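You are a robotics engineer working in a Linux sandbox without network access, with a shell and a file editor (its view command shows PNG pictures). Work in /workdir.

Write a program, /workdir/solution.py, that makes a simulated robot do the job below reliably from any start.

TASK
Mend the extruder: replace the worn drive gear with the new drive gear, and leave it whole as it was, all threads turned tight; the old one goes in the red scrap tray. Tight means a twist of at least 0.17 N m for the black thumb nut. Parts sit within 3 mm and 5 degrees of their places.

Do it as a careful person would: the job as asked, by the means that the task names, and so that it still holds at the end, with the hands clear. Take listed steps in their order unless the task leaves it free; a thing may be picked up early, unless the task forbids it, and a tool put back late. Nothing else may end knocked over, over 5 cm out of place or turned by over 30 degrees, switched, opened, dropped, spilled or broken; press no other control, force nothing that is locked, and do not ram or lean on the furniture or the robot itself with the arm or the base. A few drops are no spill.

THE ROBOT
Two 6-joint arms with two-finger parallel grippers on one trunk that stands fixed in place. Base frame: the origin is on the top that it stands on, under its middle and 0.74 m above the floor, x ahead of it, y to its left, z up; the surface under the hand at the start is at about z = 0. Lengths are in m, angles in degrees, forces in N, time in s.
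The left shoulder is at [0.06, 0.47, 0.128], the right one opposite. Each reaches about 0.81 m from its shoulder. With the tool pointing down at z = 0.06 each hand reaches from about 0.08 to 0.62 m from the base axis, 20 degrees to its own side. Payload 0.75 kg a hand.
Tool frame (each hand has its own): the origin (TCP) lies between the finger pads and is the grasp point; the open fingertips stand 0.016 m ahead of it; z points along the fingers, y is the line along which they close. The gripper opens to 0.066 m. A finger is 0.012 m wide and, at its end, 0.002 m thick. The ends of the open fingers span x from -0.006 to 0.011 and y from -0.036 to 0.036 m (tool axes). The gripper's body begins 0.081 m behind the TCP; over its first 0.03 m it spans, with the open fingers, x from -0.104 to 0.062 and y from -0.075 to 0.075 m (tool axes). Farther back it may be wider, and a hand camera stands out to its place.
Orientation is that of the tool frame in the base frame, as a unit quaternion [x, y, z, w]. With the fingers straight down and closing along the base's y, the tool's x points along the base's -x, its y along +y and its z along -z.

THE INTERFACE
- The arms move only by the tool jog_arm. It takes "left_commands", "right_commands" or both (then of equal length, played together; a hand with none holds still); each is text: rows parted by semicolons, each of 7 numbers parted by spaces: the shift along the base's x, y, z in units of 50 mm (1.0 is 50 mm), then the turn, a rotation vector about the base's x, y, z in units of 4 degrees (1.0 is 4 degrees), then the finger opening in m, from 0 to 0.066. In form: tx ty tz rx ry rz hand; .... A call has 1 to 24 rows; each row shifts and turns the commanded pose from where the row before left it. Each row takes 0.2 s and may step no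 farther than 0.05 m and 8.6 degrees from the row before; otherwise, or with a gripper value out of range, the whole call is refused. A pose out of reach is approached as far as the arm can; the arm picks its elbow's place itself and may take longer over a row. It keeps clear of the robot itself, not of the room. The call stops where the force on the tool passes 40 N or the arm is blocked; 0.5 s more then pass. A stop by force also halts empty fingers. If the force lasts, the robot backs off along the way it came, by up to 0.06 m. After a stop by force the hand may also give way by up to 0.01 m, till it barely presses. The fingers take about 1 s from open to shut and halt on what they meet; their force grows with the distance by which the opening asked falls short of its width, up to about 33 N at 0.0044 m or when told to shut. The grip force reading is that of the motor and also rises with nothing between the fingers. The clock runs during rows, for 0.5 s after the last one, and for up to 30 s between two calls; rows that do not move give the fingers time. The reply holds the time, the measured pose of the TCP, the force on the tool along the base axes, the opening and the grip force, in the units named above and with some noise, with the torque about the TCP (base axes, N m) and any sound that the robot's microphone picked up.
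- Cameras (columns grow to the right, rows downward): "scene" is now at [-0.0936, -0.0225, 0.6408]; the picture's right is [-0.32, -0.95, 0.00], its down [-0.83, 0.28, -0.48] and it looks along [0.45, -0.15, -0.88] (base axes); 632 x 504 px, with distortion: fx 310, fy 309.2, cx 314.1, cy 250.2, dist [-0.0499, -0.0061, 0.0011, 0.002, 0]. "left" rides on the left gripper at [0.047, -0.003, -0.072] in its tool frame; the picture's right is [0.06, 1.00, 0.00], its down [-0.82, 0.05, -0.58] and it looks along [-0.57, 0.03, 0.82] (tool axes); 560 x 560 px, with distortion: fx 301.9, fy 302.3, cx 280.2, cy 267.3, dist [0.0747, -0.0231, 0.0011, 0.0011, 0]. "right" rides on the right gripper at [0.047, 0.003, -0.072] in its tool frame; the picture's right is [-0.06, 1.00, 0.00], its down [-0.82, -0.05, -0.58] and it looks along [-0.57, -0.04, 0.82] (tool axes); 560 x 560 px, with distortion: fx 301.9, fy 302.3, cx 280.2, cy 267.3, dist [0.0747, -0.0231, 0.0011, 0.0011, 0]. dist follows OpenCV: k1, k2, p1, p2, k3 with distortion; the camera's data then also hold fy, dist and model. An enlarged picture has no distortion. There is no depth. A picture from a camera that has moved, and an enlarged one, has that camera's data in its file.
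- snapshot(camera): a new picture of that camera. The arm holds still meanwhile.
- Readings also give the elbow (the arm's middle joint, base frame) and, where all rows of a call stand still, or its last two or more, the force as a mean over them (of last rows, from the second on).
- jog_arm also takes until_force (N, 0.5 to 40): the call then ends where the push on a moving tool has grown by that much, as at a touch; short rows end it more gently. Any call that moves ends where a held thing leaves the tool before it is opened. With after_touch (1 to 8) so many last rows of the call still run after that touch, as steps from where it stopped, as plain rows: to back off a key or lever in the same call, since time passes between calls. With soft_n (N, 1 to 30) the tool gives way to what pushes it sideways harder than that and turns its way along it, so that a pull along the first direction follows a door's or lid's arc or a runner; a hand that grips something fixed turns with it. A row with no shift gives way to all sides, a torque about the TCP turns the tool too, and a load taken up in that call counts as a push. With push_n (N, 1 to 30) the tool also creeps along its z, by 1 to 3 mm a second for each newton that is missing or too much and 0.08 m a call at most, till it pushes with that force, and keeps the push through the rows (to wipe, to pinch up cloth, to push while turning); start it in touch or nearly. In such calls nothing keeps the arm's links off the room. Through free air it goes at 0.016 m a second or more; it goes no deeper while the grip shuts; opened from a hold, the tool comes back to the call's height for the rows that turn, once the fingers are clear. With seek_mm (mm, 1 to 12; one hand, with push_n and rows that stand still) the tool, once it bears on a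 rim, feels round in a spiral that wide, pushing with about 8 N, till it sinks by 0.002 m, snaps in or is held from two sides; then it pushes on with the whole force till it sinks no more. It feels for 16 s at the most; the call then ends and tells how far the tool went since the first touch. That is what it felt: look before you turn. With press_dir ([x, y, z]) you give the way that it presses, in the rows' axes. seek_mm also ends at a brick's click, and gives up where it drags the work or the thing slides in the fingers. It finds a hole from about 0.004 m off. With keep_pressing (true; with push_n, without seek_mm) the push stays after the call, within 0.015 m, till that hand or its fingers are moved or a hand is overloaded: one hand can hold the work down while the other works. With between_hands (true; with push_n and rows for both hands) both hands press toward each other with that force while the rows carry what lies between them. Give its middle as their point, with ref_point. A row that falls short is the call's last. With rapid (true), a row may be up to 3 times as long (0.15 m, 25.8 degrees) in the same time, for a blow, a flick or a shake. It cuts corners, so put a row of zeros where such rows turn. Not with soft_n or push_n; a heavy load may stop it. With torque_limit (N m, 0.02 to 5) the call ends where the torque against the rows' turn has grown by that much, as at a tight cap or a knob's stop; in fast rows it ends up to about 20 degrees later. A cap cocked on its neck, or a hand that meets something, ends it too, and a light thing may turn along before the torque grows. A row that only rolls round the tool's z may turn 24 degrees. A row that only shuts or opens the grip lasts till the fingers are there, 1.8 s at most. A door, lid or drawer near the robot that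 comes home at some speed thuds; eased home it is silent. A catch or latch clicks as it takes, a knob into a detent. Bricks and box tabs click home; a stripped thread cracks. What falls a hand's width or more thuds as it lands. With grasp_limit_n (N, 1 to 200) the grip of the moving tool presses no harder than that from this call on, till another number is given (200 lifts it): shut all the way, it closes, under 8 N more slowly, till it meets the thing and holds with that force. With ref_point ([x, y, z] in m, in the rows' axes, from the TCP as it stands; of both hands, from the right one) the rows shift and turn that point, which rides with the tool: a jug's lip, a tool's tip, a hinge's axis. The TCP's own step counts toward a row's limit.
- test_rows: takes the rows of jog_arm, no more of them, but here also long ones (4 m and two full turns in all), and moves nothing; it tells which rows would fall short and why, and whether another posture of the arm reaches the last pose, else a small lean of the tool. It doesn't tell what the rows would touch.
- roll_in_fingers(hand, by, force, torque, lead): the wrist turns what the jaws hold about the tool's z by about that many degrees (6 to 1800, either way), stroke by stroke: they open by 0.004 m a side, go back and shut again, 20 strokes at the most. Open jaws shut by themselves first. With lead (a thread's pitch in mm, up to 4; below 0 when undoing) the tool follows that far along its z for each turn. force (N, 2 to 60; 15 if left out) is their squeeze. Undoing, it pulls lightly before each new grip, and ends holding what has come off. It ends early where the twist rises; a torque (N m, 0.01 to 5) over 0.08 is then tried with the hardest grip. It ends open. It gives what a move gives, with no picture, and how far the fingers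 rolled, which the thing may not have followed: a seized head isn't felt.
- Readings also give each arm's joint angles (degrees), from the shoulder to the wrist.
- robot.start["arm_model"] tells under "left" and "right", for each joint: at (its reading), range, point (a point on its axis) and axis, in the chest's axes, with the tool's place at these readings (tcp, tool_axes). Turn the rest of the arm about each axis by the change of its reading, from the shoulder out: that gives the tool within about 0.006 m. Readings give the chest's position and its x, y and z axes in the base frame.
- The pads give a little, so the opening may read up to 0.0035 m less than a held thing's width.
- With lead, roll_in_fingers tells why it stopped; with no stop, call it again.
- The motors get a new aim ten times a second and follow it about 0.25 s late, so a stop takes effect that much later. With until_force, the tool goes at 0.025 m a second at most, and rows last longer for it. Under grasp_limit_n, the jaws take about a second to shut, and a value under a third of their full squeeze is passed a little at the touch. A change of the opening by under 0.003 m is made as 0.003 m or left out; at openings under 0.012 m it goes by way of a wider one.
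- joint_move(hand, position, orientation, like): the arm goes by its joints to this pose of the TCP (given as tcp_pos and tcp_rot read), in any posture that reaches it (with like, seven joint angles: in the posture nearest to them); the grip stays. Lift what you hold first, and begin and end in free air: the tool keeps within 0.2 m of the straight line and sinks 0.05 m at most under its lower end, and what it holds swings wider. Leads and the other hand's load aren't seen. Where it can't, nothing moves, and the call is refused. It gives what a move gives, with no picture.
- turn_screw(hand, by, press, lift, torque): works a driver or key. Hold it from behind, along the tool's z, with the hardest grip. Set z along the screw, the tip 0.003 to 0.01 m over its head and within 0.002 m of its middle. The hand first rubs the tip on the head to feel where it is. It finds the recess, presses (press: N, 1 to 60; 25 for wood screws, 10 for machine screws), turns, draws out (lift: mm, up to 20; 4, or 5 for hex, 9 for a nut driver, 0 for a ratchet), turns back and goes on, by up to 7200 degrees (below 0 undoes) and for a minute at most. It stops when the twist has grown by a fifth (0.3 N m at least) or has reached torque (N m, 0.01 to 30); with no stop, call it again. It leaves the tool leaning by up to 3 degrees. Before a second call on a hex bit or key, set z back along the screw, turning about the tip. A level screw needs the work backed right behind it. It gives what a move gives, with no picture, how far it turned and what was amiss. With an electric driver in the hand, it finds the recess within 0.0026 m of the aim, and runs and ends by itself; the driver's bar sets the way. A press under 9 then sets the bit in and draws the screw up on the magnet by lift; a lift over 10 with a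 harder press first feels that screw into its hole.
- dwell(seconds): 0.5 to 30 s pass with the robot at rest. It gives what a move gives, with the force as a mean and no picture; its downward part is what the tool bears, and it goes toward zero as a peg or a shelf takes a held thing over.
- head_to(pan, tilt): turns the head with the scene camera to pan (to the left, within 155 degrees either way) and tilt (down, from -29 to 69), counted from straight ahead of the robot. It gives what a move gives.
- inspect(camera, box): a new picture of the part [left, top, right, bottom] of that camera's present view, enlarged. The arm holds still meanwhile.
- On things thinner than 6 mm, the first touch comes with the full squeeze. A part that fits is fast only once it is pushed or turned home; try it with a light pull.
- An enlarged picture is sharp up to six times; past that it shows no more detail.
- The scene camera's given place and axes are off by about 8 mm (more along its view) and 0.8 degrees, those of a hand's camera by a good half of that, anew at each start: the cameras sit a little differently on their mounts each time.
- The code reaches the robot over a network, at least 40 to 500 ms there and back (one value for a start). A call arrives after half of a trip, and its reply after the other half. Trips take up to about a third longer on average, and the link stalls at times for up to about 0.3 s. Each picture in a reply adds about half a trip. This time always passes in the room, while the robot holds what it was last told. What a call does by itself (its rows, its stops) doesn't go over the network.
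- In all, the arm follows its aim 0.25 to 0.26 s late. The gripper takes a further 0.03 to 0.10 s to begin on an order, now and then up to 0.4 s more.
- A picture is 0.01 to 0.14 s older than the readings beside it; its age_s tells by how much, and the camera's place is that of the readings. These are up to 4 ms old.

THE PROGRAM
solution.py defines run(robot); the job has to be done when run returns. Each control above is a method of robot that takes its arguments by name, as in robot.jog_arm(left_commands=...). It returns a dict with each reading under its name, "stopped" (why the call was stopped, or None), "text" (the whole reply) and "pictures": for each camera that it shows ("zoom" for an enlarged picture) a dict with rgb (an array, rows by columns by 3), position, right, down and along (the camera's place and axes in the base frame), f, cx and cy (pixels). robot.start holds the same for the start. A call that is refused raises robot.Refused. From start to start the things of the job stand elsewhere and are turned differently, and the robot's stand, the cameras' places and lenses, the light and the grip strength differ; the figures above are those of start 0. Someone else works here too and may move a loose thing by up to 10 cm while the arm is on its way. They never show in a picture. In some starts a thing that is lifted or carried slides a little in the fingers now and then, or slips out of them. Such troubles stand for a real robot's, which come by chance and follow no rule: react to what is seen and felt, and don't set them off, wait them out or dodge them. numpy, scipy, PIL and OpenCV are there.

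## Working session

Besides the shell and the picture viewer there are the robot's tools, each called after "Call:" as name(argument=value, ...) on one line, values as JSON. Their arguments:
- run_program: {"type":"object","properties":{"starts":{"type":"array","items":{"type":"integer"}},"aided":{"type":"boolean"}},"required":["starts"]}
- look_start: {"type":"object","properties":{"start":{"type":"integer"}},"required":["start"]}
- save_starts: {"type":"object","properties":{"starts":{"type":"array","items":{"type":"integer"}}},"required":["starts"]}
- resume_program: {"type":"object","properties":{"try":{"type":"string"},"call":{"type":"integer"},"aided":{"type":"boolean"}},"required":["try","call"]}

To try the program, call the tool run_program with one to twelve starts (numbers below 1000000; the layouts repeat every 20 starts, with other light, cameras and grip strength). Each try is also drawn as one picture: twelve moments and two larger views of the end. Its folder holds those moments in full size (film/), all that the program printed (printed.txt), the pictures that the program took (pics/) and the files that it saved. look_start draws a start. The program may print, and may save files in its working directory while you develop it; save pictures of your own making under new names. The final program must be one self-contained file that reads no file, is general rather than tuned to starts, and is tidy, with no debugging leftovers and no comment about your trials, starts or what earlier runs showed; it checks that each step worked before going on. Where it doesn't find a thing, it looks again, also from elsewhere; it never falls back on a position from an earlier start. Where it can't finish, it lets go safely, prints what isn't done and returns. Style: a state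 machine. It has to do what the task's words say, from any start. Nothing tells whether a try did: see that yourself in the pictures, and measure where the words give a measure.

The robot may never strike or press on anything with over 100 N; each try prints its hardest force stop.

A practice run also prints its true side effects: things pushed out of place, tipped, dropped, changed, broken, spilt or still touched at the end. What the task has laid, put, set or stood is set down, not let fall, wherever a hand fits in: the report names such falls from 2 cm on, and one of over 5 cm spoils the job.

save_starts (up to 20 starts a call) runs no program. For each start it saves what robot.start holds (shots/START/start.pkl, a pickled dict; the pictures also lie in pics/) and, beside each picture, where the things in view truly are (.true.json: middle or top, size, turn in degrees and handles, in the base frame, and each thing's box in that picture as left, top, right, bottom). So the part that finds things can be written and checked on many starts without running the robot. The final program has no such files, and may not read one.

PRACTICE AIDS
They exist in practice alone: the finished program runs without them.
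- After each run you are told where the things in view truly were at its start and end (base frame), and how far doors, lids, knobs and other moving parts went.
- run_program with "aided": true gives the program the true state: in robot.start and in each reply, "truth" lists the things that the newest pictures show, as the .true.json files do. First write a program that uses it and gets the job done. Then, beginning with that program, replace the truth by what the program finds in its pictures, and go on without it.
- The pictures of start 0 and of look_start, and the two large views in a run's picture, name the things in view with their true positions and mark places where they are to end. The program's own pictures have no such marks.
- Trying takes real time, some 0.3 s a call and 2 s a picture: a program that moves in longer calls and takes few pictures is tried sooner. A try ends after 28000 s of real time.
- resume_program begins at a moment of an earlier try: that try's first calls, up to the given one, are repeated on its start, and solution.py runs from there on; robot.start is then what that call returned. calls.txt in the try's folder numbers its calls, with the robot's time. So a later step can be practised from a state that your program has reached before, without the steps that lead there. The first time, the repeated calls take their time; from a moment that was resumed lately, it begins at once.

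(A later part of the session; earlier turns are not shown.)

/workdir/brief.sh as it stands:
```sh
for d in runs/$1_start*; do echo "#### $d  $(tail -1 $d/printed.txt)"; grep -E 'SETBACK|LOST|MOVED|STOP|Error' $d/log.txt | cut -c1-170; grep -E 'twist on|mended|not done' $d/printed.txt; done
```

```bash
cd /workdir; sh brief.sh 045 | cut -c1-200; for s in 13 16 18; do echo "=== $s"; grep -E -A14 'LOST' runs/045_start$s/log.txt | grep -v tray | cut -c1-200; done;  awk '$1>=196 && $1<=262' runs/045_start18/log.txt | cut -c1-200 | grep -v tray
```

```text
#### runs/045_start0  calls 377 pics 78 cpu 33
 358   739 STOP stopped in row 15 (right hand): the torque grew by the amount asked; the commanded pose is now the measured one
  twist on the nut: 0.42 N m
the extruder is mended
#### runs/045_start13  calls 420 pics 85 cpu 55
 281   487 LOST thumb nut [202.92 -97.67   2.13 -93.51   1.36] ([0.151, -0.119, 0.007], 128.0, 0)
 400   711 STOP stopped in row 11 (right hand): the torque grew by the amount asked; the commanded pose is now the measured one
  twist on the nut: 0.39 N m
the extruder is mended
#### runs/045_start14  calls 413 pics 82 cpu 36
 397   674 STOP stopped in row 13 (right hand): the torque grew by the amount asked; the commanded pose is now the measured one
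  twist on the nut: 0.41 N m
the extruder is mended
#### runs/045_start15  calls 433 pics 81 cpu 31
 414   728 STOP stopped in row 11 (right hand): the torque grew by the amount asked; the commanded pose is now the measured one
  twist on the nut: 0.40 N m
the extruder is mended
#### runs/045_start16  calls 416 pics 92 cpu 61
 257   493 LOST thumb nut [ 219.76 -158.6    -0.18 -105.11    0.78] ([0.208, -0.244, 0.007], 119.0, 0)
 400   790 STOP stopped in row 12 (right hand): the torque grew by the amount asked; the commanded pose is now the measured one
  twist on the nut: 0.41 N m
the extruder is mended
#### runs/045_start17  calls 394 pics 78 cpu 78
 374   682 STOP stopped in row 11 (right hand): the torque grew by the amount asked; the commanded pose is now the measured one
  twist on the nut: 0.41 N m
the extruder is mended
#### runs/045_start18  calls 478 pics 97 cpu 46
 235   452 STOP stopped in row 3 (left hand): the held thing left the tool; the commanded pose is now the measured one
 235   452 SETBACK the new gear slipped out of the fingers
 236   453 LOST new gear [234.59 -11.72  88.82 136.38   0.15] ([0.16, 0.037, 0.01], -120.0, 90)
 464   916 STOP stopped in row 14 (right hand): the torque grew by the amount asked; the commanded pose is now the measured one
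  twist on the nut: 0.47 N m
the extruder is mended
#### runs/045_start19  calls 441 pics 81 cpu 47
 419   719 STOP stopped in row 24 (left hand): the torque grew by the amount asked; the commanded pose is now the measured one
  twist on the nut: 0.42 N m
the extruder is mended
=== 13
 281   487 LOST thumb nut [202.92 -97.67   2.13 -93.51   1.36] ([0.151, -0.119, 0.007], 128.0, 0)
 281   487 == search 
 281   487  suspects [[212.0, -191.0], [326.0, -26.0], [392.0, -41.0], [227.0, -242.0]] ([0.151, -0.119, 0.007], 128.0, 0)
 284   494  suspects [[209.0, -38.0], [257.0, 88.0], [224.0, -134.0], [278.0, -26.0]] ([0.151, -0.119, 0.007], 128.0, 0)
 285   494  identify thumb nut 0.00 [197.49 -35.78  14.01  -0.71   0.7    0.  ] ([0.151, -0.119, 0.007], 128.0, 0)
 286   494  identify thumb nut 0.24 [252.8   94.18  14.01  -0.01  -0.01   1.  ] ([0.151, -0.119, 0.007], 128.0, 0)
 287   494  identify thumb nut 0.02 [ 217.07 -133.58   12.89    0.13    0.99    0.02] ([0.151, -0.119, 0.007], 128.0, 0)
 288   494  identify thumb nut 0.23 [281.89 -36.59   9.65   0.95  -0.29   0.15] ([0.151, -0.119, 0.007], 128.0, 0)
 291   508  suspects [[149.0, -125.0], [278.0, -74.0], [344.0, -89.0], [284.0, 82.0]] ([0.151, -0.119, 0.007], 128.0, 0)
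 292   508  identify thumb nut 0.82 [ 149.78 -122.66    5.63    0.      0.01    1.  ] ([0.151, -0.119, 0.007], 128.0, 0)
 292   508 == pick_up 
=== 16
 257   493 LOST thumb nut [ 219.76 -158.6    -0.18 -105.11    0.78] ([0.208, -0.244, 0.007], 119.0, 0)
 257   493 == search 
 257   493  suspects [[287.0, -209.0], [293.0, -251.0], [302.0, -284.0], [302.0, -68.0]] ([0.208, -0.244, 0.007], 119.0, 0)
 260   500  suspects [[227.0, -104.0], [230.0, -197.0], [287.0, -215.0], [293.0, -248.0]] ([0.208, -0.244, 0.007], 119.0, 0)
 261   500  identify thumb nut 0.01 [217.7  -99.39  15.25  -0.92   0.38   0.02] ([0.208, -0.244, 0.007], 119.0, 0)
 262   500  identify thumb nut 0.01 [ 212.64 -197.84   12.03    0.26   -0.97   -0.01] ([0.208, -0.244, 0.007], 119.0, 0)
 263   500  identify thumb nut 0.15 [ 291.06 -211.97   15.23    1.      0.04    0.07] ([0.208, -0.244, 0.007], 119.0, 0)
 264   500  identify thumb nut 0.15 [ 298.12 -243.73   15.69    0.97    0.22    0.08] ([0.208, -0.244, 0.007], 119.0, 0)
 267   517  suspects [[320.0, -131.0], [317.0, -176.0], [374.0, -143.0], [293.0, -272.0]] ([0.208, -0.244, 0.007], 119.0, 0)
 268   517  identify thumb nut 0.10 [ 312.05 -131.02   26.53   -0.12    0.99    0.02] ([0.208, -0.244, 0.007], 119.0, 0)
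 269   517  identify thumb nut 0.04 [ 320.43 -192.06   10.89   -0.2     0.97    0.13] ([0.208, -0.244, 0.007], 119.0, 0)
=== 18
 236   453 LOST new gear [234.59 -11.72  88.82 136.38   0.15] ([0.16, 0.037, 0.01], -120.0, 90)
 236   453 == survey 
 240   461 SAID ['taken']
 241   461  scene [ 233.82  -12.03    0.41 -130.08    0.13] ([0.237, -0.011, 0.051], -129.0, 0)
 241   461  leaflet [[ 0.38 -0.11  0.01]] ([0.473, -0.096, 0.133], -78.0, 0)
 241   461 == search 
 243   468  locate 0.83 [-1.98 -0.23  0.08 -0.07  0.    1.45]
 243   468  height new gear None ([0.16, 0.037, 0.01], -120.0, 90)
 243   468  suspects [[155.0, 37.0], [233.0, 19.0], [212.0, -14.0], [473.0, 430.0]] ([0.16, 0.037, 0.01], -120.0, 90)
 245   471  suspects [[149.0, 37.0], [491.0, 472.0]] ([0.16, 0.037, 0.01], -120.0, 90)
 246   471  identify new gear 0.60 [153.17  34.53  12.18  -0.87   0.49   0.02] ([0.16, 0.037, 0.01], -120.0, 90)
 196   372  part new gear 0.36 [-0.45 -0.43 -0.1  -2.31  0.73 -6.38] ([0.239, 0.181, 0.026], -101.0, 0)
 196   372  part new gear 0.36 [ 1.32  0.77 -0.63  2.59 -4.23  3.06] ([0.239, 0.181, 0.026], -101.0, 0)
 196   372  part new gear 0.34 [ 2.06  1.53 -1.21  1.06 -3.36  5.94] ([0.239, 0.181, 0.026], -101.0, 0)
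 196   372  part new gear 0.37 [-1.87 -1.61 -1.54 -0.53  3.59  5.68] ([0.239, 0.181, 0.026], -101.0, 0)
 196   372  part new gear 0.37 [ 1.77  2.17 -1.85  0.31 -2.11  5.65] ([0.239, 0.181, 0.026], -101.0, 0)
 196   372  part new gear 0.39 [ -2.36  -1.79  -0.74  -4.93  -2.75 -11.93] ([0.239, 0.181, 0.026], -101.0, 0)
 196   372  part new gear 0.38 [ 2.59  2.25 -0.36 -1.99 -1.27  3.92] ([0.239, 0.181, 0.026], -101.0, 0)
 196   372  held 0.39 [-3.08 -0.01 23.19] [ 0.47  0.   -0.88] w 19.90
 196   372 == fit new gear
 199   380  locate 0.88 [-0.19  0.1  -0.31 -0.25 -0.01  0.01]
 201   384  locate 0.85 [-0.17 -0.33  0.72  0.17  0.12 -0.08]
 201   384  part new gear 0.39 [-0.01 -0.54  0.08 -3.96 -0.56 -3.21] ([0.23, -0.009, 0.097], -61.0, 20)
 201   384  part new gear 0.40 [ 0.24  1.18  0.15  3.57 -1.97 -3.27] ([0.23, -0.009, 0.097], -61.0, 20)
 201   384  part new gear 0.31 [ 0.76  1.96 -0.57  1.07 -1.06 -7.96] ([0.23, -0.009, 0.097], -61.0, 20)
 201   384  part new gear 0.28 [-0.37 -0.67  0.23  0.93 -1.53 -3.81] ([0.23, -0.009, 0.097], -61.0, 20)
 201   384  part new gear 0.33 [-0.52  1.5  -0.56 -0.93 -0.33  7.18] ([0.23, -0.009, 0.097], -61.0, 20)
 201   384  part new gear 0.32 [ 7.86  5.48  1.19 -0.16 -0.06 -0.92] ([0.23, -0.009, 0.097], -61.0, 20)
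 201   384  part new gear 0.43 [ 0.45  4.14 -0.72  2.43 -2.77  6.44] ([0.23, -0.009, 0.097], -61.0, 20)
 201   384  held 0.43 [-11.32   0.25  17.84] [ 0.84 -0.01 -0.55] w 19.90
 206   394    settle [-6.13 -1.75  0.85]
 207   397    push [-7.19 -1.46 -3.89] F [5.9 0.2 9.7] tw -0.40 w 19.90 off [ 7.39  1.36 30.42 -0.25 -0.22  0.  ]
 208   400    push [-7.13 -1.01 -3.94] F [ 5.9 -2.4  0.7] tw -0.33 w 19.90 off [ 7.43  0.89 30.41 -0.33 -0.58  0.  ]
 209   404    push [-6.84 -1.26 -3.8 ] F [2.4 0.9 1.7] tw -0.29 w 19.90 off [ 7.1   1.17 30.23 -0.21 -0.36  0.  ]
 210   404  part new gear 0.37 [-0.06 -0.77 -0.36 -1.6   0.16  0.21] ([0.244, -0.016, 0.09], -58.0, 17)
 210   404  part new gear 0.38 [-0.28 -0.7  -0.5   1.02  0.47 -1.36] ([0.244, -0.016, 0.09], -58.0, 17)
 210   404  part new gear 0.30 [-0.24 -0.03 -0.58 -1.79  0.89 -4.01] ([0.244, -0.016, 0.09], -58.0, 17)
 210   404  part new gear 0.33 [-0.48 -2.    0.36 -0.52  0.93  3.26] ([0.244, -0.016, 0.09], -58.0, 17)
 210   404  part new gear 0.24 [ 0.34  0.54 -1.07 -1.22  1.22 -7.99] ([0.244, -0.016, 0.09], -58.0, 17)
 210   404  part new gear 0.38 [-0.04 -3.96  1.78 -4.58  0.3   3.08] ([0.244, -0.016, 0.09], -58.0, 17)
 210   404  part new gear 0.19 [-0.12  0.68 -2.56 -2.54  3.95 -7.87] ([0.244, -0.016, 0.09], -58.0, 17)
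 210   404  held 0.38 [-11.32   0.25  17.84] [ 0.84 -0.01 -0.55] w 19.90
 216   414    settle [ 0.43  0.36 -0.14]
 217   416    push [-0.28  0.69 -4.76] F [ 0.1 -0.5  8.9] tw -0.12 w 19.90 off [ 0.29 -0.73 31.29 -0.24 -0.22  0.  ]
 218   419    push [-3.14  0.09 -4.86] F [-4.6  3.   2.7] tw 0.07 w 19.90 off [ 3.27 -0.17 31.41 -0.38 -0.5   0.  ]
 219   422    push [-2.92 -0.08 -4.52] F [-3.4 11.   6. ] tw -0.12 w 19.90 off [ 3.03 -0.06 31.09 -0.51 -0.38  0.  ]
 220   422  part new gear 0.39 [ 0.01 -0.76 -0.41 -1.59 -0.25 -0.29] ([0.24, -0.018, 0.091], -57.0, 21)
 220   422  part new gear 0.43 [-0.16 -1.2  -0.95  0.63  0.03  0.2 ] ([0.24, -0.018, 0.091], -57.0, 21)
 220   422  part new gear 0.33 [-0.22 -0.54 -0.69 -3.17  0.75 -4.1 ] ([0.24, -0.018, 0.091], -57.0, 21)
 220   422  part new gear 0.36 [-0.48 -1.08 -0.22  1.54  0.39  3.44] ([0.24, -0.018, 0.091], -57.0, 21)
 220   422  part new gear 0.23 [ 0.36  0.74 -0.71 -2.23  1.11 -8.53] ([0.24, -0.018, 0.091], -57.0, 21)
 220   422  part new gear 0.38 [ 0.12 -4.11  1.56 -5.04  0.16  3.31] ([0.24, -0.018, 0.091], -57.0, 21)
 220   422  part new gear 0.19 [ 3.55  8.66 -2.89  1.76  1.83 -5.42] ([0.24, -0.018, 0.091], -57.0, 21)
 220   422  held 0.43 [-10.51   0.32  21.38] [ 0.76 -0.02 -0.65] w 19.90
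 226   433    settle [ 0.11  0.17 -0.37]
 227   435    push [ 0.29  1.52 -3.11] F [-1.5 -1.   9.3] tw 0.09 w 19.90 off [-0.02 -1.43 29.67 -0.35  0.16  0.  ]
 228   437    push [ 0.47  1.73 -3.76] F [  7.7 -10.1   4.8] tw -0.29 w 19.90 off [-0.01 -1.62 29.48 -0.31 -0.27  0.  ]
 229   440    push [ 0.62  1.73 -3.93] F [-0.4 -5.  -1.4] tw 0.29 w 19.90 off [-0.02 -1.58 29.44 -0.19 -0.53  0.  ]
 230   442    push [ 0.07  1.35 -4.05] F [0.  2.5 9.3] tw -0.14 w 19.90 off [ 0.37 -1.26 29.55 -0.36 -0.46  0.  ]
 231   442  part new gear 0.50 [-0.14 -0.78 -1.2  -0.6  -0.15 -0.4 ] ([0.238, -0.018, 0.091], -56.0, 20)
 231   442  part new gear 0.58 [-0.22 -1.09 -2.28  1.54 -0.07 -0.49] ([0.238, -0.018, 0.091], -56.0, 20)
 231   442  part new gear 0.39 [-0.5  -0.45 -0.86 -1.54  0.3   4.24] ([0.238, -0.018, 0.091], -56.0, 20)
 231   442  part new gear 0.63 [-0.12 -3.68 -2.1  -4.36 -0.46 -0.12] ([0.238, -0.018, 0.091], -56.0, 20)
 231   442  part new gear 0.32 [-0.57 -0.21 -0.62 -3.02 -0.51  5.37] ([0.238, -0.018, 0.091], -56.0, 20)
 231   442  part new gear 0.51 [-0.07 -1.8  -2.03  1.86 -0.71 -0.14] ([0.238, -0.018, 0.091], -56.0, 20)
 231   442  part new gear 0.28 [ 0.07  1.73 -1.2  -1.34 -2.57  6.55] ([0.238, -0.018, 0.091], -56.0, 20)
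 231   442  held 0.63 [-6.62  0.19 29.04] [ 0.49 -0.   -0.87] w 19.90
 233   448    settle [-0.08 -0.32 -0.08]
 234   450    push [-0.11 -0.02 -2.56] F [  6.  -10.7   5.4] tw -0.13 w 20.00 off [-0.09 -0.57 29.09 -0.25 -0.04  0.  ]
 235   452 STOP stopped in row 3 (left hand): the held thing left the tool; the commanded pose is now the measured one
 235   452 SAID ['heard: thud']
 235   452    push [ 0.39 -0.85 -2.84] F [-3.   4.8 -1.7] tw 0.11 w 0.00 off [-0.65  0.39 27.93 -0.01 -0.02  0.  ]
 235   452 SETBACK the new gear slipped out of the fingers
 235   452 == regroup new gear
 236   453    push [-1.27  0.14 -2.47] F [-6.1  9.9 -4.9] tw 0.17 w 0.00 off [ 0.66  0.24 30.41 -0.05 -0.2   0.  ]
 236   453 LOST new gear [234.59 -11.72  88.82 136.38   0.15] ([0.16, 0.037, 0.01], -120.0, 90)
 236   453 == survey 
 240   461 SAID ['taken']
 241   461  scene [ 233.82  -12.03    0.41 -130.08    0.13] ([0.237, -0.011, 0.051], -129.0, 0)
 241   461  leaflet [[ 0.38 -0.11  0.01]] ([0.473, -0.096, 0.133], -78.0, 0)
 241   461 == search 
 243   468  locate 0.83 [-1.98 -0.23  0.08 -0.07  0.    1.45]
 243   468  height new gear None ([0.16, 0.037, 0.01], -120.0, 90)
 243   468  suspects [[155.0, 37.0], [233.0, 19.0], [212.0, -14.0], [473.0, 430.0]] ([0.16, 0.037, 0.01], -120.0, 90)
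 245   471  suspects [[149.0, 37.0], [491.0, 472.0]] ([0.16, 0.037, 0.01], -120.0, 90)
 246   471  identify new gear 0.60 [153.17  34.53  12.18  -0.87   0.49   0.02] ([0.16, 0.037, 0.01], -120.0, 90)
 246   471 == pick_up 
 246   471  plan left [144.64  39.36  23.33] [ 0.6  -0.34 -0.72] [ 94.87  21.65 115.97 -67.65  47.   115.24]
 250   484  part new gear 0.73 [ 8.28  2.88 -1.49  1.26 -1.91 -0.91] ([0.16, 0.037, 0.01], -120.0, 90)
 250   484 == pick_up 
 250   484  plan left [152.9   42.61  21.48] [ 0.61 -0.36 -0.71] [ 93.83  21.37 117.72 -71.34  45.73 117.48]
 253   491  part new gear 0.75 [-0.12 -0.28 -0.11  1.61 -1.08 -0.3 ] ([0.16, 0.037, 0.01], -120.0, 90)
 255   496    settle [-0.49 -0.66 -0.24]
 256   496  part new gear 0.69 [-0.27  0.39  1.85  1.24 -1.77  0.09] ([0.16, 0.037, 0.01], -120.0, 90)
 258   499    settle [ 0.23 -0.09  0.58]
 259   501  shut new gear 20.80 [-6.43  0.01 21.76] [ 94.14  21.23 118.3  -73.11  45.91 119.29]
 261   503  part new gear 0.77 [ 0.34 -0.18  0.11  1.2  -1.06 -0.24] ([0.159, 0.037, 0.031], -119.0, 90)
 261   503  held 0.77 [-6.77  0.03 21.96] [ 0.71  0.   -0.7 ] w 20.80
 261   503 == fit new gear
```

```bash
cd /workdir && cp -r src src_v4 && wc -l src/*.py devrun.py && cat mk.sh brief.sh && cat src/a_geometry.py
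```

```text
  105 src/a_geometry.py
  326 src/b_vision.py
  181 src/c_things.py
  261 src/d_arm.py
  821 src/e_job.py
  130 devrun.py
 1824 total
# usage: sh mk.sh final | sh mk.sh 'RESUME=(27,100);MAXSET=1'
cd /workdir
cat src/[a-z]_*.py > solution.py
if [ "$1" != final ]; then cat devrun.py >> solution.py; echo "$1" >> solution.py; fi
python3 -c "import solution"
for d in runs/$1_start*; do echo "#### $d  $(tail -1 $d/printed.txt)"; grep -E 'SETBACK|LOST|MOVED|STOP|Error' $d/log.txt | cut -c1-170; grep -E 'twist on|mended|not done' $d/printed.txt; done
"""Replace the extruder's worn drive gear with the new one.

The scene camera finds the things; the hand cameras then fit edge models to them,
which also calibrates each arm. A state machine takes the extruder apart, scraps the
worn gear and rebuilds the stack, looking before and after every step.

Poses are 4x4 matrices in metres. Angles are in degrees, small lengths in millimetres.
"""
from dataclasses import dataclass, replace
from functools import cached_property, reduce

import cv2
import numpy as np
from numpy.linalg import inv, norm
from scipy.spatial import ConvexHull
from scipy.spatial.transform import Rotation

MM = 1e-3


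class Setback(Exception):
    """A step did not go as it should; the job regroups and looks again."""


# ------------------------------------------------------------------ geometry

def turn(vector):
    return Rotation.from_rotvec(vector, degrees=True).as_matrix()


def rotvec(matrix):
    return Rotation.from_matrix(matrix).as_rotvec(degrees=True)


def pose(rotation=np.eye(3), position=(0, 0, 0)):
    T = np.eye(4)
    T[:3, :3], T[:3, 3] = rotation, position
    return T


def at(x=0, y=0, z=0):
    return pose(position=np.array([x, y, z]) * MM)


def turned(x=0, y=0, z=0):
    return pose(turn([x, y, z]))


def upright(position, yaw):
    return pose(turn([0, 0, yaw]), position)


def raised(T, millimetres):
    return at(z=millimetres) @ T


def apply(T, points):
    return np.asarray(points) @ T[:3, :3].T + T[:3, 3]


def unit(vectors):
    return vectors / norm(vectors, axis=-1, keepdims=True)


def gap(A, B):
    """The shift (mm) and turn (degrees) from pose A to pose B, along the outer axes."""
    return np.r_[(B[:3, 3] - A[:3, 3]) / MM, rotvec(B[:3, :3] @ A[:3, :3].T)]


def moved(T, step):
    return pose(turn(step[3:]) @ T[:3, :3], T[:3, 3] + step[:3] * MM)


def heading(T):
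    return np.degrees(np.arctan2(T[1, 0] - T[0, 1], T[0, 0] + T[1, 1]))


def tilt(T):
    return np.degrees(np.arccos(np.clip(T[2, 2], -1, 1)))


def apart(a, b):
    """The level distance (mm) between two points or poses."""
    a, b = (x[:2, 3] if x.ndim == 2 else x[:2] for x in (a, b))
    return norm(a - b) / MM


def wrapped(angle):
    return (angle + 180) % 360 - 180


def angle_about(axis, a, b):
    """The turn about the axis that takes direction a towards direction b."""
    return np.degrees(np.arctan2(axis @ np.cross(a, b), a @ b - (a @ axis) * (b @ axis)))


def cheapest(options):
    """Of pairs of a cost and a thing, the one that costs least."""
    return min(options, key=lambda option: option[0], default=(np.inf, None))


def variances(*sigmas):
    return np.diag(np.square(np.hstack(sigmas).astype(float)))
```

```bash
cd /workdir && cat src/b_vision.py
```

```text
# ------------------------------------------------------------------ vision

class View:
    """A picture without distortion, with the pose of its camera and what blocks its sight."""
    COARSE = 3

    def __init__(self, picture):
        rgb = np.ascontiguousarray(picture["rgb"])
        self.f, self.centre = picture["f"], np.array([picture["cx"], picture["cy"]], float)
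        if picture.get("dist") is not None:
            ideal = np.array([[self.f, 0, self.centre[0]], [0, self.f, self.centre[1]], [0, 0, 1]])
            lens = ideal.copy()
            lens[1, 1] = picture["fy"]
            rgb = cv2.undistort(rgb, lens, np.array(picture["dist"], float), None, ideal)
        self.rgb, self.size = rgb, np.array(rgb.shape[1::-1])
        self.image = cv2.GaussianBlur(np.sqrt(rgb.astype(np.float32) + 8) * 16, (0, 0), 0.9)
        axes = np.array([picture["right"], picture["down"], picture["along"]]).T
        self.pose = pose(Rotation.from_matrix(axes).as_matrix(), picture["position"])
        self.blockers = []

    @property
    def eye(self):
        return self.pose[:3, 3]

    def project(self, points):
        local = apply(inv(self.pose), points)
        return local[..., :2] / np.maximum(local[..., 2:], 1e-3) * self.f + self.centre

    def rays(self, pixels):
        flat = (np.asarray(pixels, float) - self.centre) / self.f
        return unit(np.insert(flat, 2, 1, axis=-1) @ self.pose[:3, :3].T)

    def at_height(self, pixels, z):
        rays = self.rays(pixels)
        return self.eye + rays * (z - self.eye[2]) / np.minimum(rays[..., 2:], -0.05)

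    @cached_property
    def edge_maps(self):
        """Coarse maps of edge strength, one for each of twelve directions."""
        small = cv2.resize(self.image, None, fx=1 / self.COARSE, fy=1 / self.COARSE, interpolation=cv2.INTER_AREA)
        gx, gy = cv2.Sobel(small, cv2.CV_32F, 1, 0) / 8, cv2.Sobel(small, cv2.CV_32F, 0, 1) / 8
        size = norm(np.hypot(gx, gy), axis=2)
        maps = []
        for angle in np.arange(12) * np.pi / 12:
            along = norm(gx * np.cos(angle) + gy * np.sin(angle), axis=2)
            maps.append(cv2.GaussianBlur((along / (size + 1e-3)) ** 8 * size ** 2 / (size ** 2 + 100), (0, 0), 1))
        return np.array(maps, np.float32)

    @cached_property
    def balanced(self):
        """The picture scaled so that the grey of the table is (1, 1, 1)."""
        rgb = cv2.GaussianBlur(self.rgb.astype(np.float32), (0, 0), 0.7)
        grey = (rgb.min(axis=2) > 0.6 * rgb.max(axis=2)) & (rgb.max(axis=2) > 70)
        return (rgb + 4) / (np.median(rgb[grey], axis=0) + 4 if grey.any() else 128)

    def patches(self, colour, z):
        """Pose and side lengths (mm, longer first) of each patch of a colour that lies at height z."""
        mask = colour(*np.moveaxis(self.balanced, 2, 0)).astype(np.uint8)
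        mask = cv2.morphologyEx(mask, cv2.MORPH_CLOSE, np.ones((3, 3), np.uint8))
        found = []
        for outline in cv2.findContours(mask, cv2.RETR_EXTERNAL, cv2.CHAIN_APPROX_NONE)[0]:
            if len(outline) >= 8:
                points = self.at_height(outline[:, 0], z)[:, :2] / MM
                centre, sides, yaw = cv2.minAreaRect(points.astype(np.float32))
                found.append((at(*centre) @ turned(z=yaw), np.sort(sides)[::-1]))
        return found

    def spots(self, colour, size, blockers):
        """Places just over the table that show a spot of this colour and size (mm), each with its strength."""
        grid = np.moveaxis(np.mgrid[-100:550:3, -500:500:3, 10:11], 0, -1)[:, :, 0] * MM
        picture = colour(*np.moveaxis(self.balanced, 2, 0)).astype(np.float32)
        like = cv2.remap(picture, self.project(grid).astype(np.float32), None, cv2.INTER_LINEAR)
        for blocker, B in [*self.blockers, *blockers]:
            like[like > 0] *= ~blocker.hides(apply(inv(B), self.eye), apply(inv(B), grid[like > 0]), 3 * MM)
        inner, outer = (cv2.GaussianBlur(like, (0, 0), size / k) for k in (12, 4))
        strength = inner - 1.3 * outer
        peaks = (strength >= cv2.dilate(strength, np.ones((11, 11)))) & (strength > 0.1)
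        return list(zip(grid[peaks], strength[peaks]))


class Shape:
    """Edges to look for in a picture, and convex solids that hide edges. Built in millimetres."""

    def __init__(self):
        self.solids, self.marks, self.tubes, self.bores = [], [], [], []

    def solid(self, corners):
        self.solids.append(ConvexHull(np.array(corners, float) * MM).equations)

    def line(self, a, b, face1=(0, 0, 0), face2=(0, 0, 0), radius=0, step=1.5, trim=0.8):
        """An edge between two faces, given by their normals; it may be rounded."""
        a, b = np.array(a, float), np.array(b, float)
        length, along = norm(b - a), unit(b - a)
        for u in np.linspace(trim, length - trim, max(2, int((length - 2 * trim) / step))):
            self.marks.append([*(a + u * along) * MM, *along, *face1, *face2, radius * MM, 1])

    def box(self, low, high, radius=0, step=1.5, edges=True):
        ends, inset = np.array([low, high], float), 0.15 + 0.35 * radius
        self.solid(np.stack(np.meshgrid(*(ends + [[inset], [-inset]]).T), -1).reshape(-1, 3))
        for axis, i, j in np.ndindex(3 * edges, 2, 2):
            u, v = (axis + 1) % 3, (axis + 2) % 3
            face1, face2 = np.eye(3)[u] * (2 * i - 1), np.eye(3)[v] * (2 * j - 1)
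            edge = ends.copy()
            edge[:, u], edge[:, v] = ends[i, u], ends[j, v]
            self.line(*(edge - radius * (face1 + face2)), face1, face2, radius, step, 0.8 + radius)

    def ring(self, x, y, z, radius, count=24, weight=1):
        for a in np.arange(count) * 2 * np.pi / count:
            point = np.array([x + radius * np.cos(a), y + radius * np.sin(a), z]) * MM
            self.marks.append([*point, -np.sin(a), np.cos(a), 0, 0, 0, 0, 0, 0, 0, 0, weight])

    def rod(self, x, y, z0, z1, radius, weight=1):
        self.solid([[x + (radius - 0.1) * np.cos(a), y + (radius - 0.1) * np.sin(a), z]
                    for a in np.arange(16) * np.pi / 8 for z in (z0 + 0.1, z1 - 0.1)])
        for z in np.linspace(z0 + 0.7, z1 - 0.7, max(2, int((z1 - z0) / 1.5))) if weight else ():
            self.tubes.append([x * MM, y * MM, z * MM, radius * MM, weight])

    def bore(self, x, z0, z1, radius, weight=1):
        """A hole right through: its rims, the lower one also as far as it shows inside."""
        for z in (z0, z1):
            self.ring(x, 0, z, radius, weight=weight)
        self.bores.append([x * MM, z0 * MM, z1 * MM, radius * MM, weight])

    def wheel(self, teeth, root, tip, z0, z1, hub, step):
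        """A toothed wheel on a hub. The ridges of its teeth count only in views from the side or from below."""
        a, up = np.arange(2 * teeth) * np.pi / teeth, np.array([0, 0, 1])
        corners = np.c_[np.cos(a), np.sin(a), 0 * a] * np.tile([tip, root], teeth)[:, None]
        flanks = unit(np.cross(np.roll(corners, -1, axis=0) - corners, up))
        for k, corner in enumerate(corners):
            self.line(corners[k - 1] + z1 * up, corner + z1 * up, flanks[k - 1], up, step=step, trim=0.6)
            self.line(corners[k - 1] + z0 * up, corner + z0 * up, flanks[k - 1], -up, step=step, trim=0.6)
            if k % 2 == 0:
                self.line(corner + z0 * up, corner + z1 * up, flanks[k - 1] - 1.3 * up, flanks[k] - 1.3 * up, step=2)
        for out in unit(corners):
            foot, along = hub * out, 0.3 * np.cross(up, out)
            self.line(foot - along, foot + along, out - 0.6 * up, -up, trim=0)
        self.rod(0, 0, z0, z1, root, weight=0)
        self.rod(0, 0, 0, z0, hub)

    def hides(self, eye, points, margin=0):
        hidden = np.zeros(len(points), bool)
        for planes in self.solids:
            start, rate = planes[:, :3] @ eye + planes[:, 3] - margin, (points - eye) @ planes[:, :3].T
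            with np.errstate(divide="ignore", invalid="ignore"):
                t = -start / rate
            enter, leave = np.where(rate < 0, t, 0).max(axis=1), np.where(rate > 0, t, 1).min(axis=1)
            hidden |= np.maximum(enter, 0) < np.minimum(leave, 1)
        return hidden

    def clearance(self, points):
        """The least distance (mm) from the solids to the points; below zero if one is inside."""
        return min((points @ planes[:, :3].T + planes[:, 3]).max(axis=1).min() for planes in self.solids) / MM

    def edges(self, eye):
        """Rows of point, direction and weight for the edges that show from the eye."""
        marks = np.array(self.marks)
        points, along, face1, face2 = (marks[:, k:k + 3] for k in (0, 3, 6, 9))
        sight = unit(eye - points)
        front1, front2 = (sight * face1).sum(axis=1), (sight * face2).sum(axis=1)
        shows = ~face1.any(axis=1) | (front1 * front2 < 0) | ((marks[:, 12] == 0) & (front1 > 0) & (front2 > 0))
        side = unit(np.cross(along, sight))
        side *= np.sign((side * (face1 + face2)).sum(axis=1, keepdims=True))
        rows = [np.c_[points + side * marks[:, 12:13], along, marks[:, 13]][shows]]
        if self.tubes:
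            tubes = np.array(self.tubes)
            towards = eye[:2] - tubes[:, :2]
            c = np.minimum(tubes[:, 3:4] / norm(towards, axis=1, keepdims=True), 1)
            for sign in (1, -1):
                rim = unit(towards) * c + sign * unit(towards)[:, ::-1] * [-1, 1] * np.sqrt(1 - c * c)
                rows.append(np.c_[tubes[:, :2] + rim * tubes[:, 3:4], tubes[:, 2],
                                  np.tile([0, 0, 1], (len(tubes), 1)), tubes[:, 4]][c[:, 0] < 0.5])
        rows = np.vstack(rows)
        rows = [rows[~self.hides(eye, rows[:, :3])]]
        a = np.arange(24) * np.pi / 12
        for x, z0, z1, radius, weight in self.bores:
            rim = np.c_[x + radius * np.cos(a), radius * np.sin(a), z0 + 0 * a]
            mouth = rim + (eye - rim) * (z1 - z0) / (eye[2] - z0)
            inside = (np.hypot(mouth[:, 0] - x, mouth[:, 1]) < radius - 0.3 * MM) & (eye[2] > z1)
            rows.append(np.c_[rim, -np.sin(a), np.cos(a), 0 * a, weight + 0 * a][inside])
        return np.vstack(rows)


def joined(*members):
    """One shape from several, each given with its shift."""
    whole = Shape()
    for shape, T in members:
        shift = T[:3, 3]
        whole.solids += [np.c_[planes[:, :3], planes[:, 3] - planes[:, :3] @ shift] for planes in shape.solids]
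        whole.marks += [[*(row[:3] + shift), *row[3:]] for row in shape.marks]
        whole.tubes += [[*(row[:3] + shift), *row[3:]] for row in shape.tubes]
    return whole


def visible(view, shape, T, blockers):
    eye = apply(inv(T), view.eye)
    rows = shape.edges(eye)
    points = apply(T, rows[:, :3])
    pixels = view.project(points)
    shows = ((pixels > 4) & (pixels < view.size - 5)).all(axis=1)
    shows &= norm(np.cross(rows[:, 3:6], unit(eye - rows[:, :3])), axis=1) > 0.15
    for blocker, B in [*view.blockers, *blockers]:
        shows &= ~blocker.hides(apply(inv(B), view.eye), apply(inv(B), points), 0.7 * MM)
    return rows[shows, :3], rows[shows, 3:6], rows[shows, 6]


def in_picture(view, T, points, along):
    pixels = view.project(apply(T, points))
    tangents = unit(view.project(apply(T, points + 1e-4 * along)) - pixels)
    return pixels, tangents, tangents[:, ::-1] * [-1, 1]


def nearest_edges(view, pixels, tangents, normals, sigma):
    """Distance along each normal to the likeliest edge in the picture, and its strength (0 to 1)."""
    reach = int(np.ceil(2.5 * sigma)) + 1
    steps = np.arange(-reach - 2, reach + 3)[None, :, None] * normals[:, None]
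    profile = 0
    for offset in (-2, 0, 2):
        grid = ((pixels + offset * tangents)[:, None] + steps).astype(np.float32)
        profile = profile + cv2.remap(view.image, grid, None, cv2.INTER_LINEAR, borderMode=cv2.BORDER_REPLICATE) / 3
    slope = norm(profile[:, 2:] - profile[:, :-2], axis=2) / 2
    a, b, c = slope[:, :-2], slope[:, 1:-1], slope[:, 2:]
    distance = np.arange(-reach, reach + 1) + np.clip(0.5 * (a - c) / np.minimum(a - 2 * b + c, -1e-6), -0.5, 0.5)
    strength = np.where((b >= a) & (b > c), b * b / (b * b + 36), 0)
    best = np.arange(len(pixels)), np.argmax(strength * np.exp(-distance ** 2 / (2 * sigma ** 2)), axis=1)
    return distance[best], strength[best]


@dataclass
class Search:
    """A shape to be found in a view near a guessed pose.

    The doubt gives the spread of the guess about the pivot, along and about the shape's
    own axes. Every fit returns a pose and the share of the edges that it explains.
    """
    view: View
    shape: Shape
    guess: np.ndarray
    pivot: np.ndarray
    doubt: tuple
    blockers: tuple = ()

    def fit(self, T, sigmas=(10, 7, 5, 3.5, 2.5, 2, 1.5, 1.5)):
        view, pivot = self.view, self.pivot
        prior = 1 / np.r_[np.array(self.doubt[:3]) * MM, np.radians(self.doubt[3:])] ** 2
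        for k, sigma in enumerate(sigmas):
            if k % 3 == 0:
                points, along, weights = visible(view, self.shape, T, self.blockers)
                if len(points) < 25:
                    return T, 0.0
            pixels, tangents, normals = in_picture(view, T, points, along)
            distance, strength = nearest_edges(view, pixels, tangents, normals, sigma)
            to_camera = inv(view.pose) @ T
            local = apply(to_camera, points)
            slope = np.c_[normals, -(normals * local[:, :2]).sum(axis=1) / local[:, 2]] * view.f / local[:, 2:]
            slope = slope @ to_camera[:3, :3]
            J = np.c_[slope, np.cross(points - pivot, slope)]
            X = inv(self.guess) @ T
            strayed = np.r_[apply(X, pivot) - pivot, np.radians(rotvec(X[:3, :3]))]
            step = np.zeros(6)
            for scale in (sigma, 0.7 * sigma, 0.5 * sigma):
                w = weights * strength / (1 + ((distance - J @ step) / scale) ** 2) ** 2 / max(2, sigma) ** 2
                step = np.linalg.solve(J.T @ (J * w[:, None]) + np.diag(prior), J.T @ (w * distance) - prior * strayed)
            R = turn(np.degrees(step[3:]))
            T = T @ pose(R, pivot - R @ pivot + step[:3])
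        return T, float(np.average(strength * np.exp(-(distance - J @ step) ** 2 / 2.9), weights=weights))

    def shifts(self, T, reach, count):
        """Poses shifted across the picture, by up to reach mm, where the outline meets edges; each with a merit."""
        view, k = self.view, View.COARSE
        points, along, weights = visible(view, self.shape, T, self.blockers)
        if len(points) < 25:
            return []
        pixels, _, normals = in_picture(view, T, points, along)
        middle = apply(T, self.pivot)
        distance = norm(middle - view.eye)
        r = int(min(reach * MM / distance * view.f, 240) / k) + 1
        maps = np.pad(view.edge_maps, ((0, 0), (r + 1, r + 1), (r + 1, r + 1)), constant_values=0.1)
        directions = np.round(np.arctan2(normals[:, 1], normals[:, 0]) / np.pi * 12).astype(int) % 12
        merit = np.zeros((2 * r + 1, 2 * r + 1), np.float32)
        for (x, y), d, w in zip(np.round((pixels - 1) / k).astype(int) + 1, directions, weights / weights.sum()):
            merit += w * maps[d, y:y + 2 * r + 1, x:x + 2 * r + 1]
        peaks = np.argwhere(merit >= cv2.dilate(merit, np.ones((5, 5))))
        found = []
        for y, x in sorted(peaks, key=lambda p: -merit[p[0], p[1]])[:count]:
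            ray = view.rays(view.project(middle) + (np.array([x, y]) - r) * k)
            found.append((pose(position=view.eye + ray * distance - middle) @ T, merit[y, x]))
        return found

    def scan(self, starts, reach, count=6):
        """The best fit among the likeliest shifts of several starting poses."""
        shifted = [found for T in starts for found in self.shifts(T, reach, max(2, count // len(starts)))]
        fits = [self.fit(T) for T, _ in sorted(shifted, key=lambda found: -found[1])[:count]]
        return max(fits, key=lambda found: found[1], default=(self.guess, 0.0))

    def credit(self, T, colour):
        """From 0 to 1: whether enough of the shape shows at T, with this colour within its outline and not round it."""
        view, points = self.view, visible(self.view, self.shape, T, self.blockers)[0]
        if len(points) < 25:
            return 0
        outline = view.project(apply(T, points))
        outline = outline[ConvexHull(outline, qhull_options="QJ").vertices]
        outline = np.vstack([outline + u * (np.roll(outline, 1, axis=0) - outline) for u in (0, 0.33, 0.67)])
        middle = view.project(apply(T, self.pivot))

        def fill(scale):
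            x, y = np.clip(middle + scale * (outline - middle), 0, view.size - 1).astype(int).T
            return colour(*view.balanced[y, x].T).mean()

        share = len(points) / len(self.shape.edges(apply(inv(T), view.eye)))
        return min(fill(0.5) + fill(0.8), 1) * (1 - 0.4 * fill(1.3) ** 2) * min(share / 0.7, 1)

    def swung(self, T, x=0, y=0, z=0):
        return T @ pose(position=self.pivot) @ turned(x, y, z) @ pose(position=-self.pivot)

    def locate(self, reach, good=0.68, rounds=8):
        """Fit from the guess, then from ever more starts round it until the fit is good."""
        random, best = np.random.default_rng(0), self.fit(self.guess)
        for k in range(rounds):
            if best[1] > good:
                break
            base, spread = (best[0], 0.3) if k % 3 == 2 else (self.guess, 0.8)
            starts = [self.swung(base, *random.normal(size=3) * self.doubt[3:] * spread) for _ in range(5)]
            best = max(best, self.scan([base, *starts], reach, 5), key=lambda found: found[1])
        return self.fit(best[0], (3, 2, 1.5, 1.5))
```

```bash
cd /workdir && cat src/c_things.py
```

```text
# ------------------------------------------------------------------ the things

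PAD = 3.5            # middle of the finger pads along the tool's x
TIPS = 16            # the fingertips along the tool's z
MIDDLE = at(z=80)    # middle of the stack, in the extruder's frame


def body_shape():
    """The extruder without its loose parts; x runs from the pin past the shaft to the stud."""
    shape = Shape()
    shape.box((-65, -50, 0), (65, 50, 11.6), radius=0.6, step=3)
    shape.box((-27.35, -27.35, 11.6), (27.35, 27.35, 22.4))
    shape.box((-21, -21, 8), (21, 21, 52), edges=False)
    shape.box((-31.05, -21, 51.8), (31.05, 21, 57.7), radius=1.4)
    for x, y in ((1, 1), (1, -1), (-1, 1), (-1, -1)):
        shape.ring(15.55 * x, 15.55 * y, 58.2, 2.42, 12)
    for x, radius, foot, top in ((-24, 3.05, 79.5, 87.9), (0, 2.55, 62, 87.9), (24, 3.05, 79.5, 102.4)):
        shape.rod(x, 0, foot, top - 3, radius)
        shape.ring(x, 0, top, 1.95, 16)
    for x in (-24, 24):
        shape.rod(x, 0, 58, 78.8, 4.5, weight=0.3)
    shape.ring(-12.9, 0, 64, 4.7, weight=0.5)
    return shape


def cover_shape():
    shape = Shape()
    shape.box((-34, -15, 0), (34, 15, 10))
    for x in (-24, 0, 24):
        shape.bore(x, 0, 10, 3.25)
    return shape


def nut_shape():
    shape = Shape()
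    shape.wheel(24, 11.6, 12.25, 4.4, 14, hub=7, step=0.5)
    shape.bore(0, 0, 14, 3.3)
    return shape


def gear_shape():
    shape = Shape()
    shape.wheel(17, 9.05, 10.8, 9, 20, hub=6.45, step=0.7)
    shape.bore(0, 0, 20, 2.75, weight=2)
    return shape


def leaflet_shape():
    """The leaning board of the leaflet, from the middle of its foot."""
    shape = Shape()
    corners = np.array([[0, -210, 0], [0, 210, 0], [140, 210, 265], [140, -210, 265]])
    for a, b in zip(corners, np.roll(corners, -1, axis=0)):
        shape.line(a, b, step=12)
    shape.solid([*corners + [0.5, 0, 0], *corners * [0, 1, 0] + [190, 0, 0]])
    return shape


def finger_shape(opening):
    shape = Shape()
    y = opening / MM / 2 - 0.05
    a, b, c = np.array([[PAD + 5.04, y, TIPS], [PAD - 5.04, y, TIPS], [PAD + 5.04, y + 1.6, TIPS]])
    inner, outer = np.array([-7.8, 2.2, -22]), np.array([4, 10.5, -22])
    roots = [b + 2.5 * inner, c + 2.5 * outer, a + [10, 5.5, -55], b + [-19.5, 26.25, -55]]
    for side in (-1, 1):
        mirror = np.array([1, side, 1])
        for start, end, step in ((a, b, 0.6), (a, c, 0.35), (b, b + inner, 1), (c, c + 0.7 * outer, 1)):
            shape.line(start * mirror, end * mirror, step=step, trim=step)
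        shape.solid(np.array([a, b, c, *roots]) * mirror + [0, 0.1 * side, -0.1])
    return shape


def finger_points(opening):
    """Points all over the fingers when they are so far (mm) apart."""
    tip = np.array([[[x, y, 0] for x in np.linspace(-5, 5, 6)] for y in (0, 1.6)]).reshape(-1, 3)
    root = np.array([[[x, y, -55] for x in np.linspace(-24.5, 15, 6)] for y in (5.5, 28)]).reshape(-1, 3)
    points = np.vstack([tip + u * (root - tip) for u in np.linspace(0, 1, 15)]) + [PAD, opening / 2, TIPS]
    return np.r_[points, points * [1, -1, 1]] * MM


def red(r, g, b):
    return (r > 1.5 * g) & (r > 1.35 * b)


def blue(r, g, b):
    return (b > 1.5 * r) & (b > 1.15 * g)


def gold(r, g, b):
    return (r > 1.5 * b) & (g > 1.25 * b) & (g > 0.55 * r)


def dark(r, g, b):
    return np.clip(2 - 2.4 * np.maximum(np.maximum(r, g), b), 0, 1)


@dataclass(eq=False)
class Tray:
    colour: object
    side: float
    height: float
    floor: float

    @cached_property
    def shape(self):
        """Its walls."""
        shape, half = Shape(), self.side / 2
        for inner, outer in ((-half, 5 - half), (half - 5, half)):
            shape.box((inner, -half, -9), (outer, half, self.height), edges=False)
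            shape.box((-half, inner, -9), (half, outer, self.height), edges=False)
        return shape


@dataclass(eq=False)
class Part:
    name: str
    shape: Shape
    colour: object
    seat: np.ndarray     # its pose in the extruder's frame
    entry: float         # height over the seat at which it meets the tip of its post
    height: float
    width: float
    waist: float         # the height at which it is gripped
    lean: float = 0      # of the tool that fits it, by preference
    tooth: float = 0     # angle from tooth to tooth; none if it is not round
    hole: float = 0      # the hole that meets its post first, along its x

    def middle(self, T):
        return apply(T, [0, 0, self.height * MM / 2])

    def bottom(self, T):
        return apply(T, np.array(self.shape.marks)[:, :3])[:, 2].min()

    def stood(self, T, spot):
        """The shift that brings the part from T to rest on the spot."""
        return pose(position=spot - np.r_[self.middle(T)[:2], self.bottom(T)])

    def span(self, in_hand):
        """Its width (mm) between the fingers."""
        return self.height if abs(in_hand[1, 2]) > 0.7 else self.width

    def attitude(self, T):
        """0 if it is upright, 1 if it lies on its side, 2 if it is upside down."""
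        return round(tilt(T) / 90) if self.tooth else 0

    def grasps(self, T, along=0):
        """Poses of the tool that grip the part at T, in groups that differ only by a turn about its axis."""
        attitude, bottom = self.attitude(T), self.bottom(T)
        groups = [(self.waist, range(0, 360, 15))]
        if attitude == 1:
            groups = [(self.waist, [0]), (self.waist, [180]), (self.height / 2, [90, 270])]
        elif not self.tooth:
            groups = [(self.waist, [0]), (self.waist, [180])]
        for lean in sorted({self.lean, 0, *range(-35, 46, 10)}):
            lowest = bottom / MM + 2 + 4 * np.cos(np.radians(lean)) + 5 * abs(np.sin(np.radians(lean)))
            for height, yaws in groups:
                pads = T @ at(along, 0, height) @ turned(y=-90 * attitude)
                pads = raised(pads, max(lowest - pads[2, 3] / MM, 0))
                yield [pads @ turned(z=yaw) @ turned(y=180 - lean) @ at(-PAD, 0, 4 - TIPS) for yaw in yaws]

    @staticmethod
    def slant(in_hand, lean):
        """By how much the held part is off upright when the tool leans so."""
        return tilt(turned(y=180 - lean) @ in_hand)

    def best_rest(self, in_hand):
        """How far from upright the held part can be set down, as a penalty, and the lean of the tool that does it."""
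        options = []
        for lean in range(-35, 46):
            T = turned(y=180 - lean) @ in_hand
            attitude = self.attitude(T)
            options.append((25 * attitude + (tilt(T) / 3 - 30 * attitude) ** 2 + abs(lean) / 100, lean))
        return min(options)


OVERHEAD = -28           # the lean that puts the hand's camera on the axis of what it holds
BODY, LEAFLET = body_shape(), leaflet_shape()
SCRAP_TRAY, PARTS_TRAY = Tray(red, 112, 25, 4), Tray(blue, 102, 11, 6)
NUT = Part("thumb nut", nut_shape(), dark, at(24, 0, 89), 13, 14, 23.4, 9.5, OVERHEAD, 15)
COVER = Part("cover", cover_shape(), red, at(0, 0, 79), 23, 10, 29.6, 6, hole=24)
WORN_GEAR = Part("worn gear", gear_shape(), dark, at(0, 0, 58), 29.5, 20, 20.4, 13.5, 0, 360 / 17)
NEW_GEAR = Part("new gear", gear_shape(), gold, at(0, 0, 58), 29.5, 20, 20.4, 14, OVERHEAD, 360 / 17)
```

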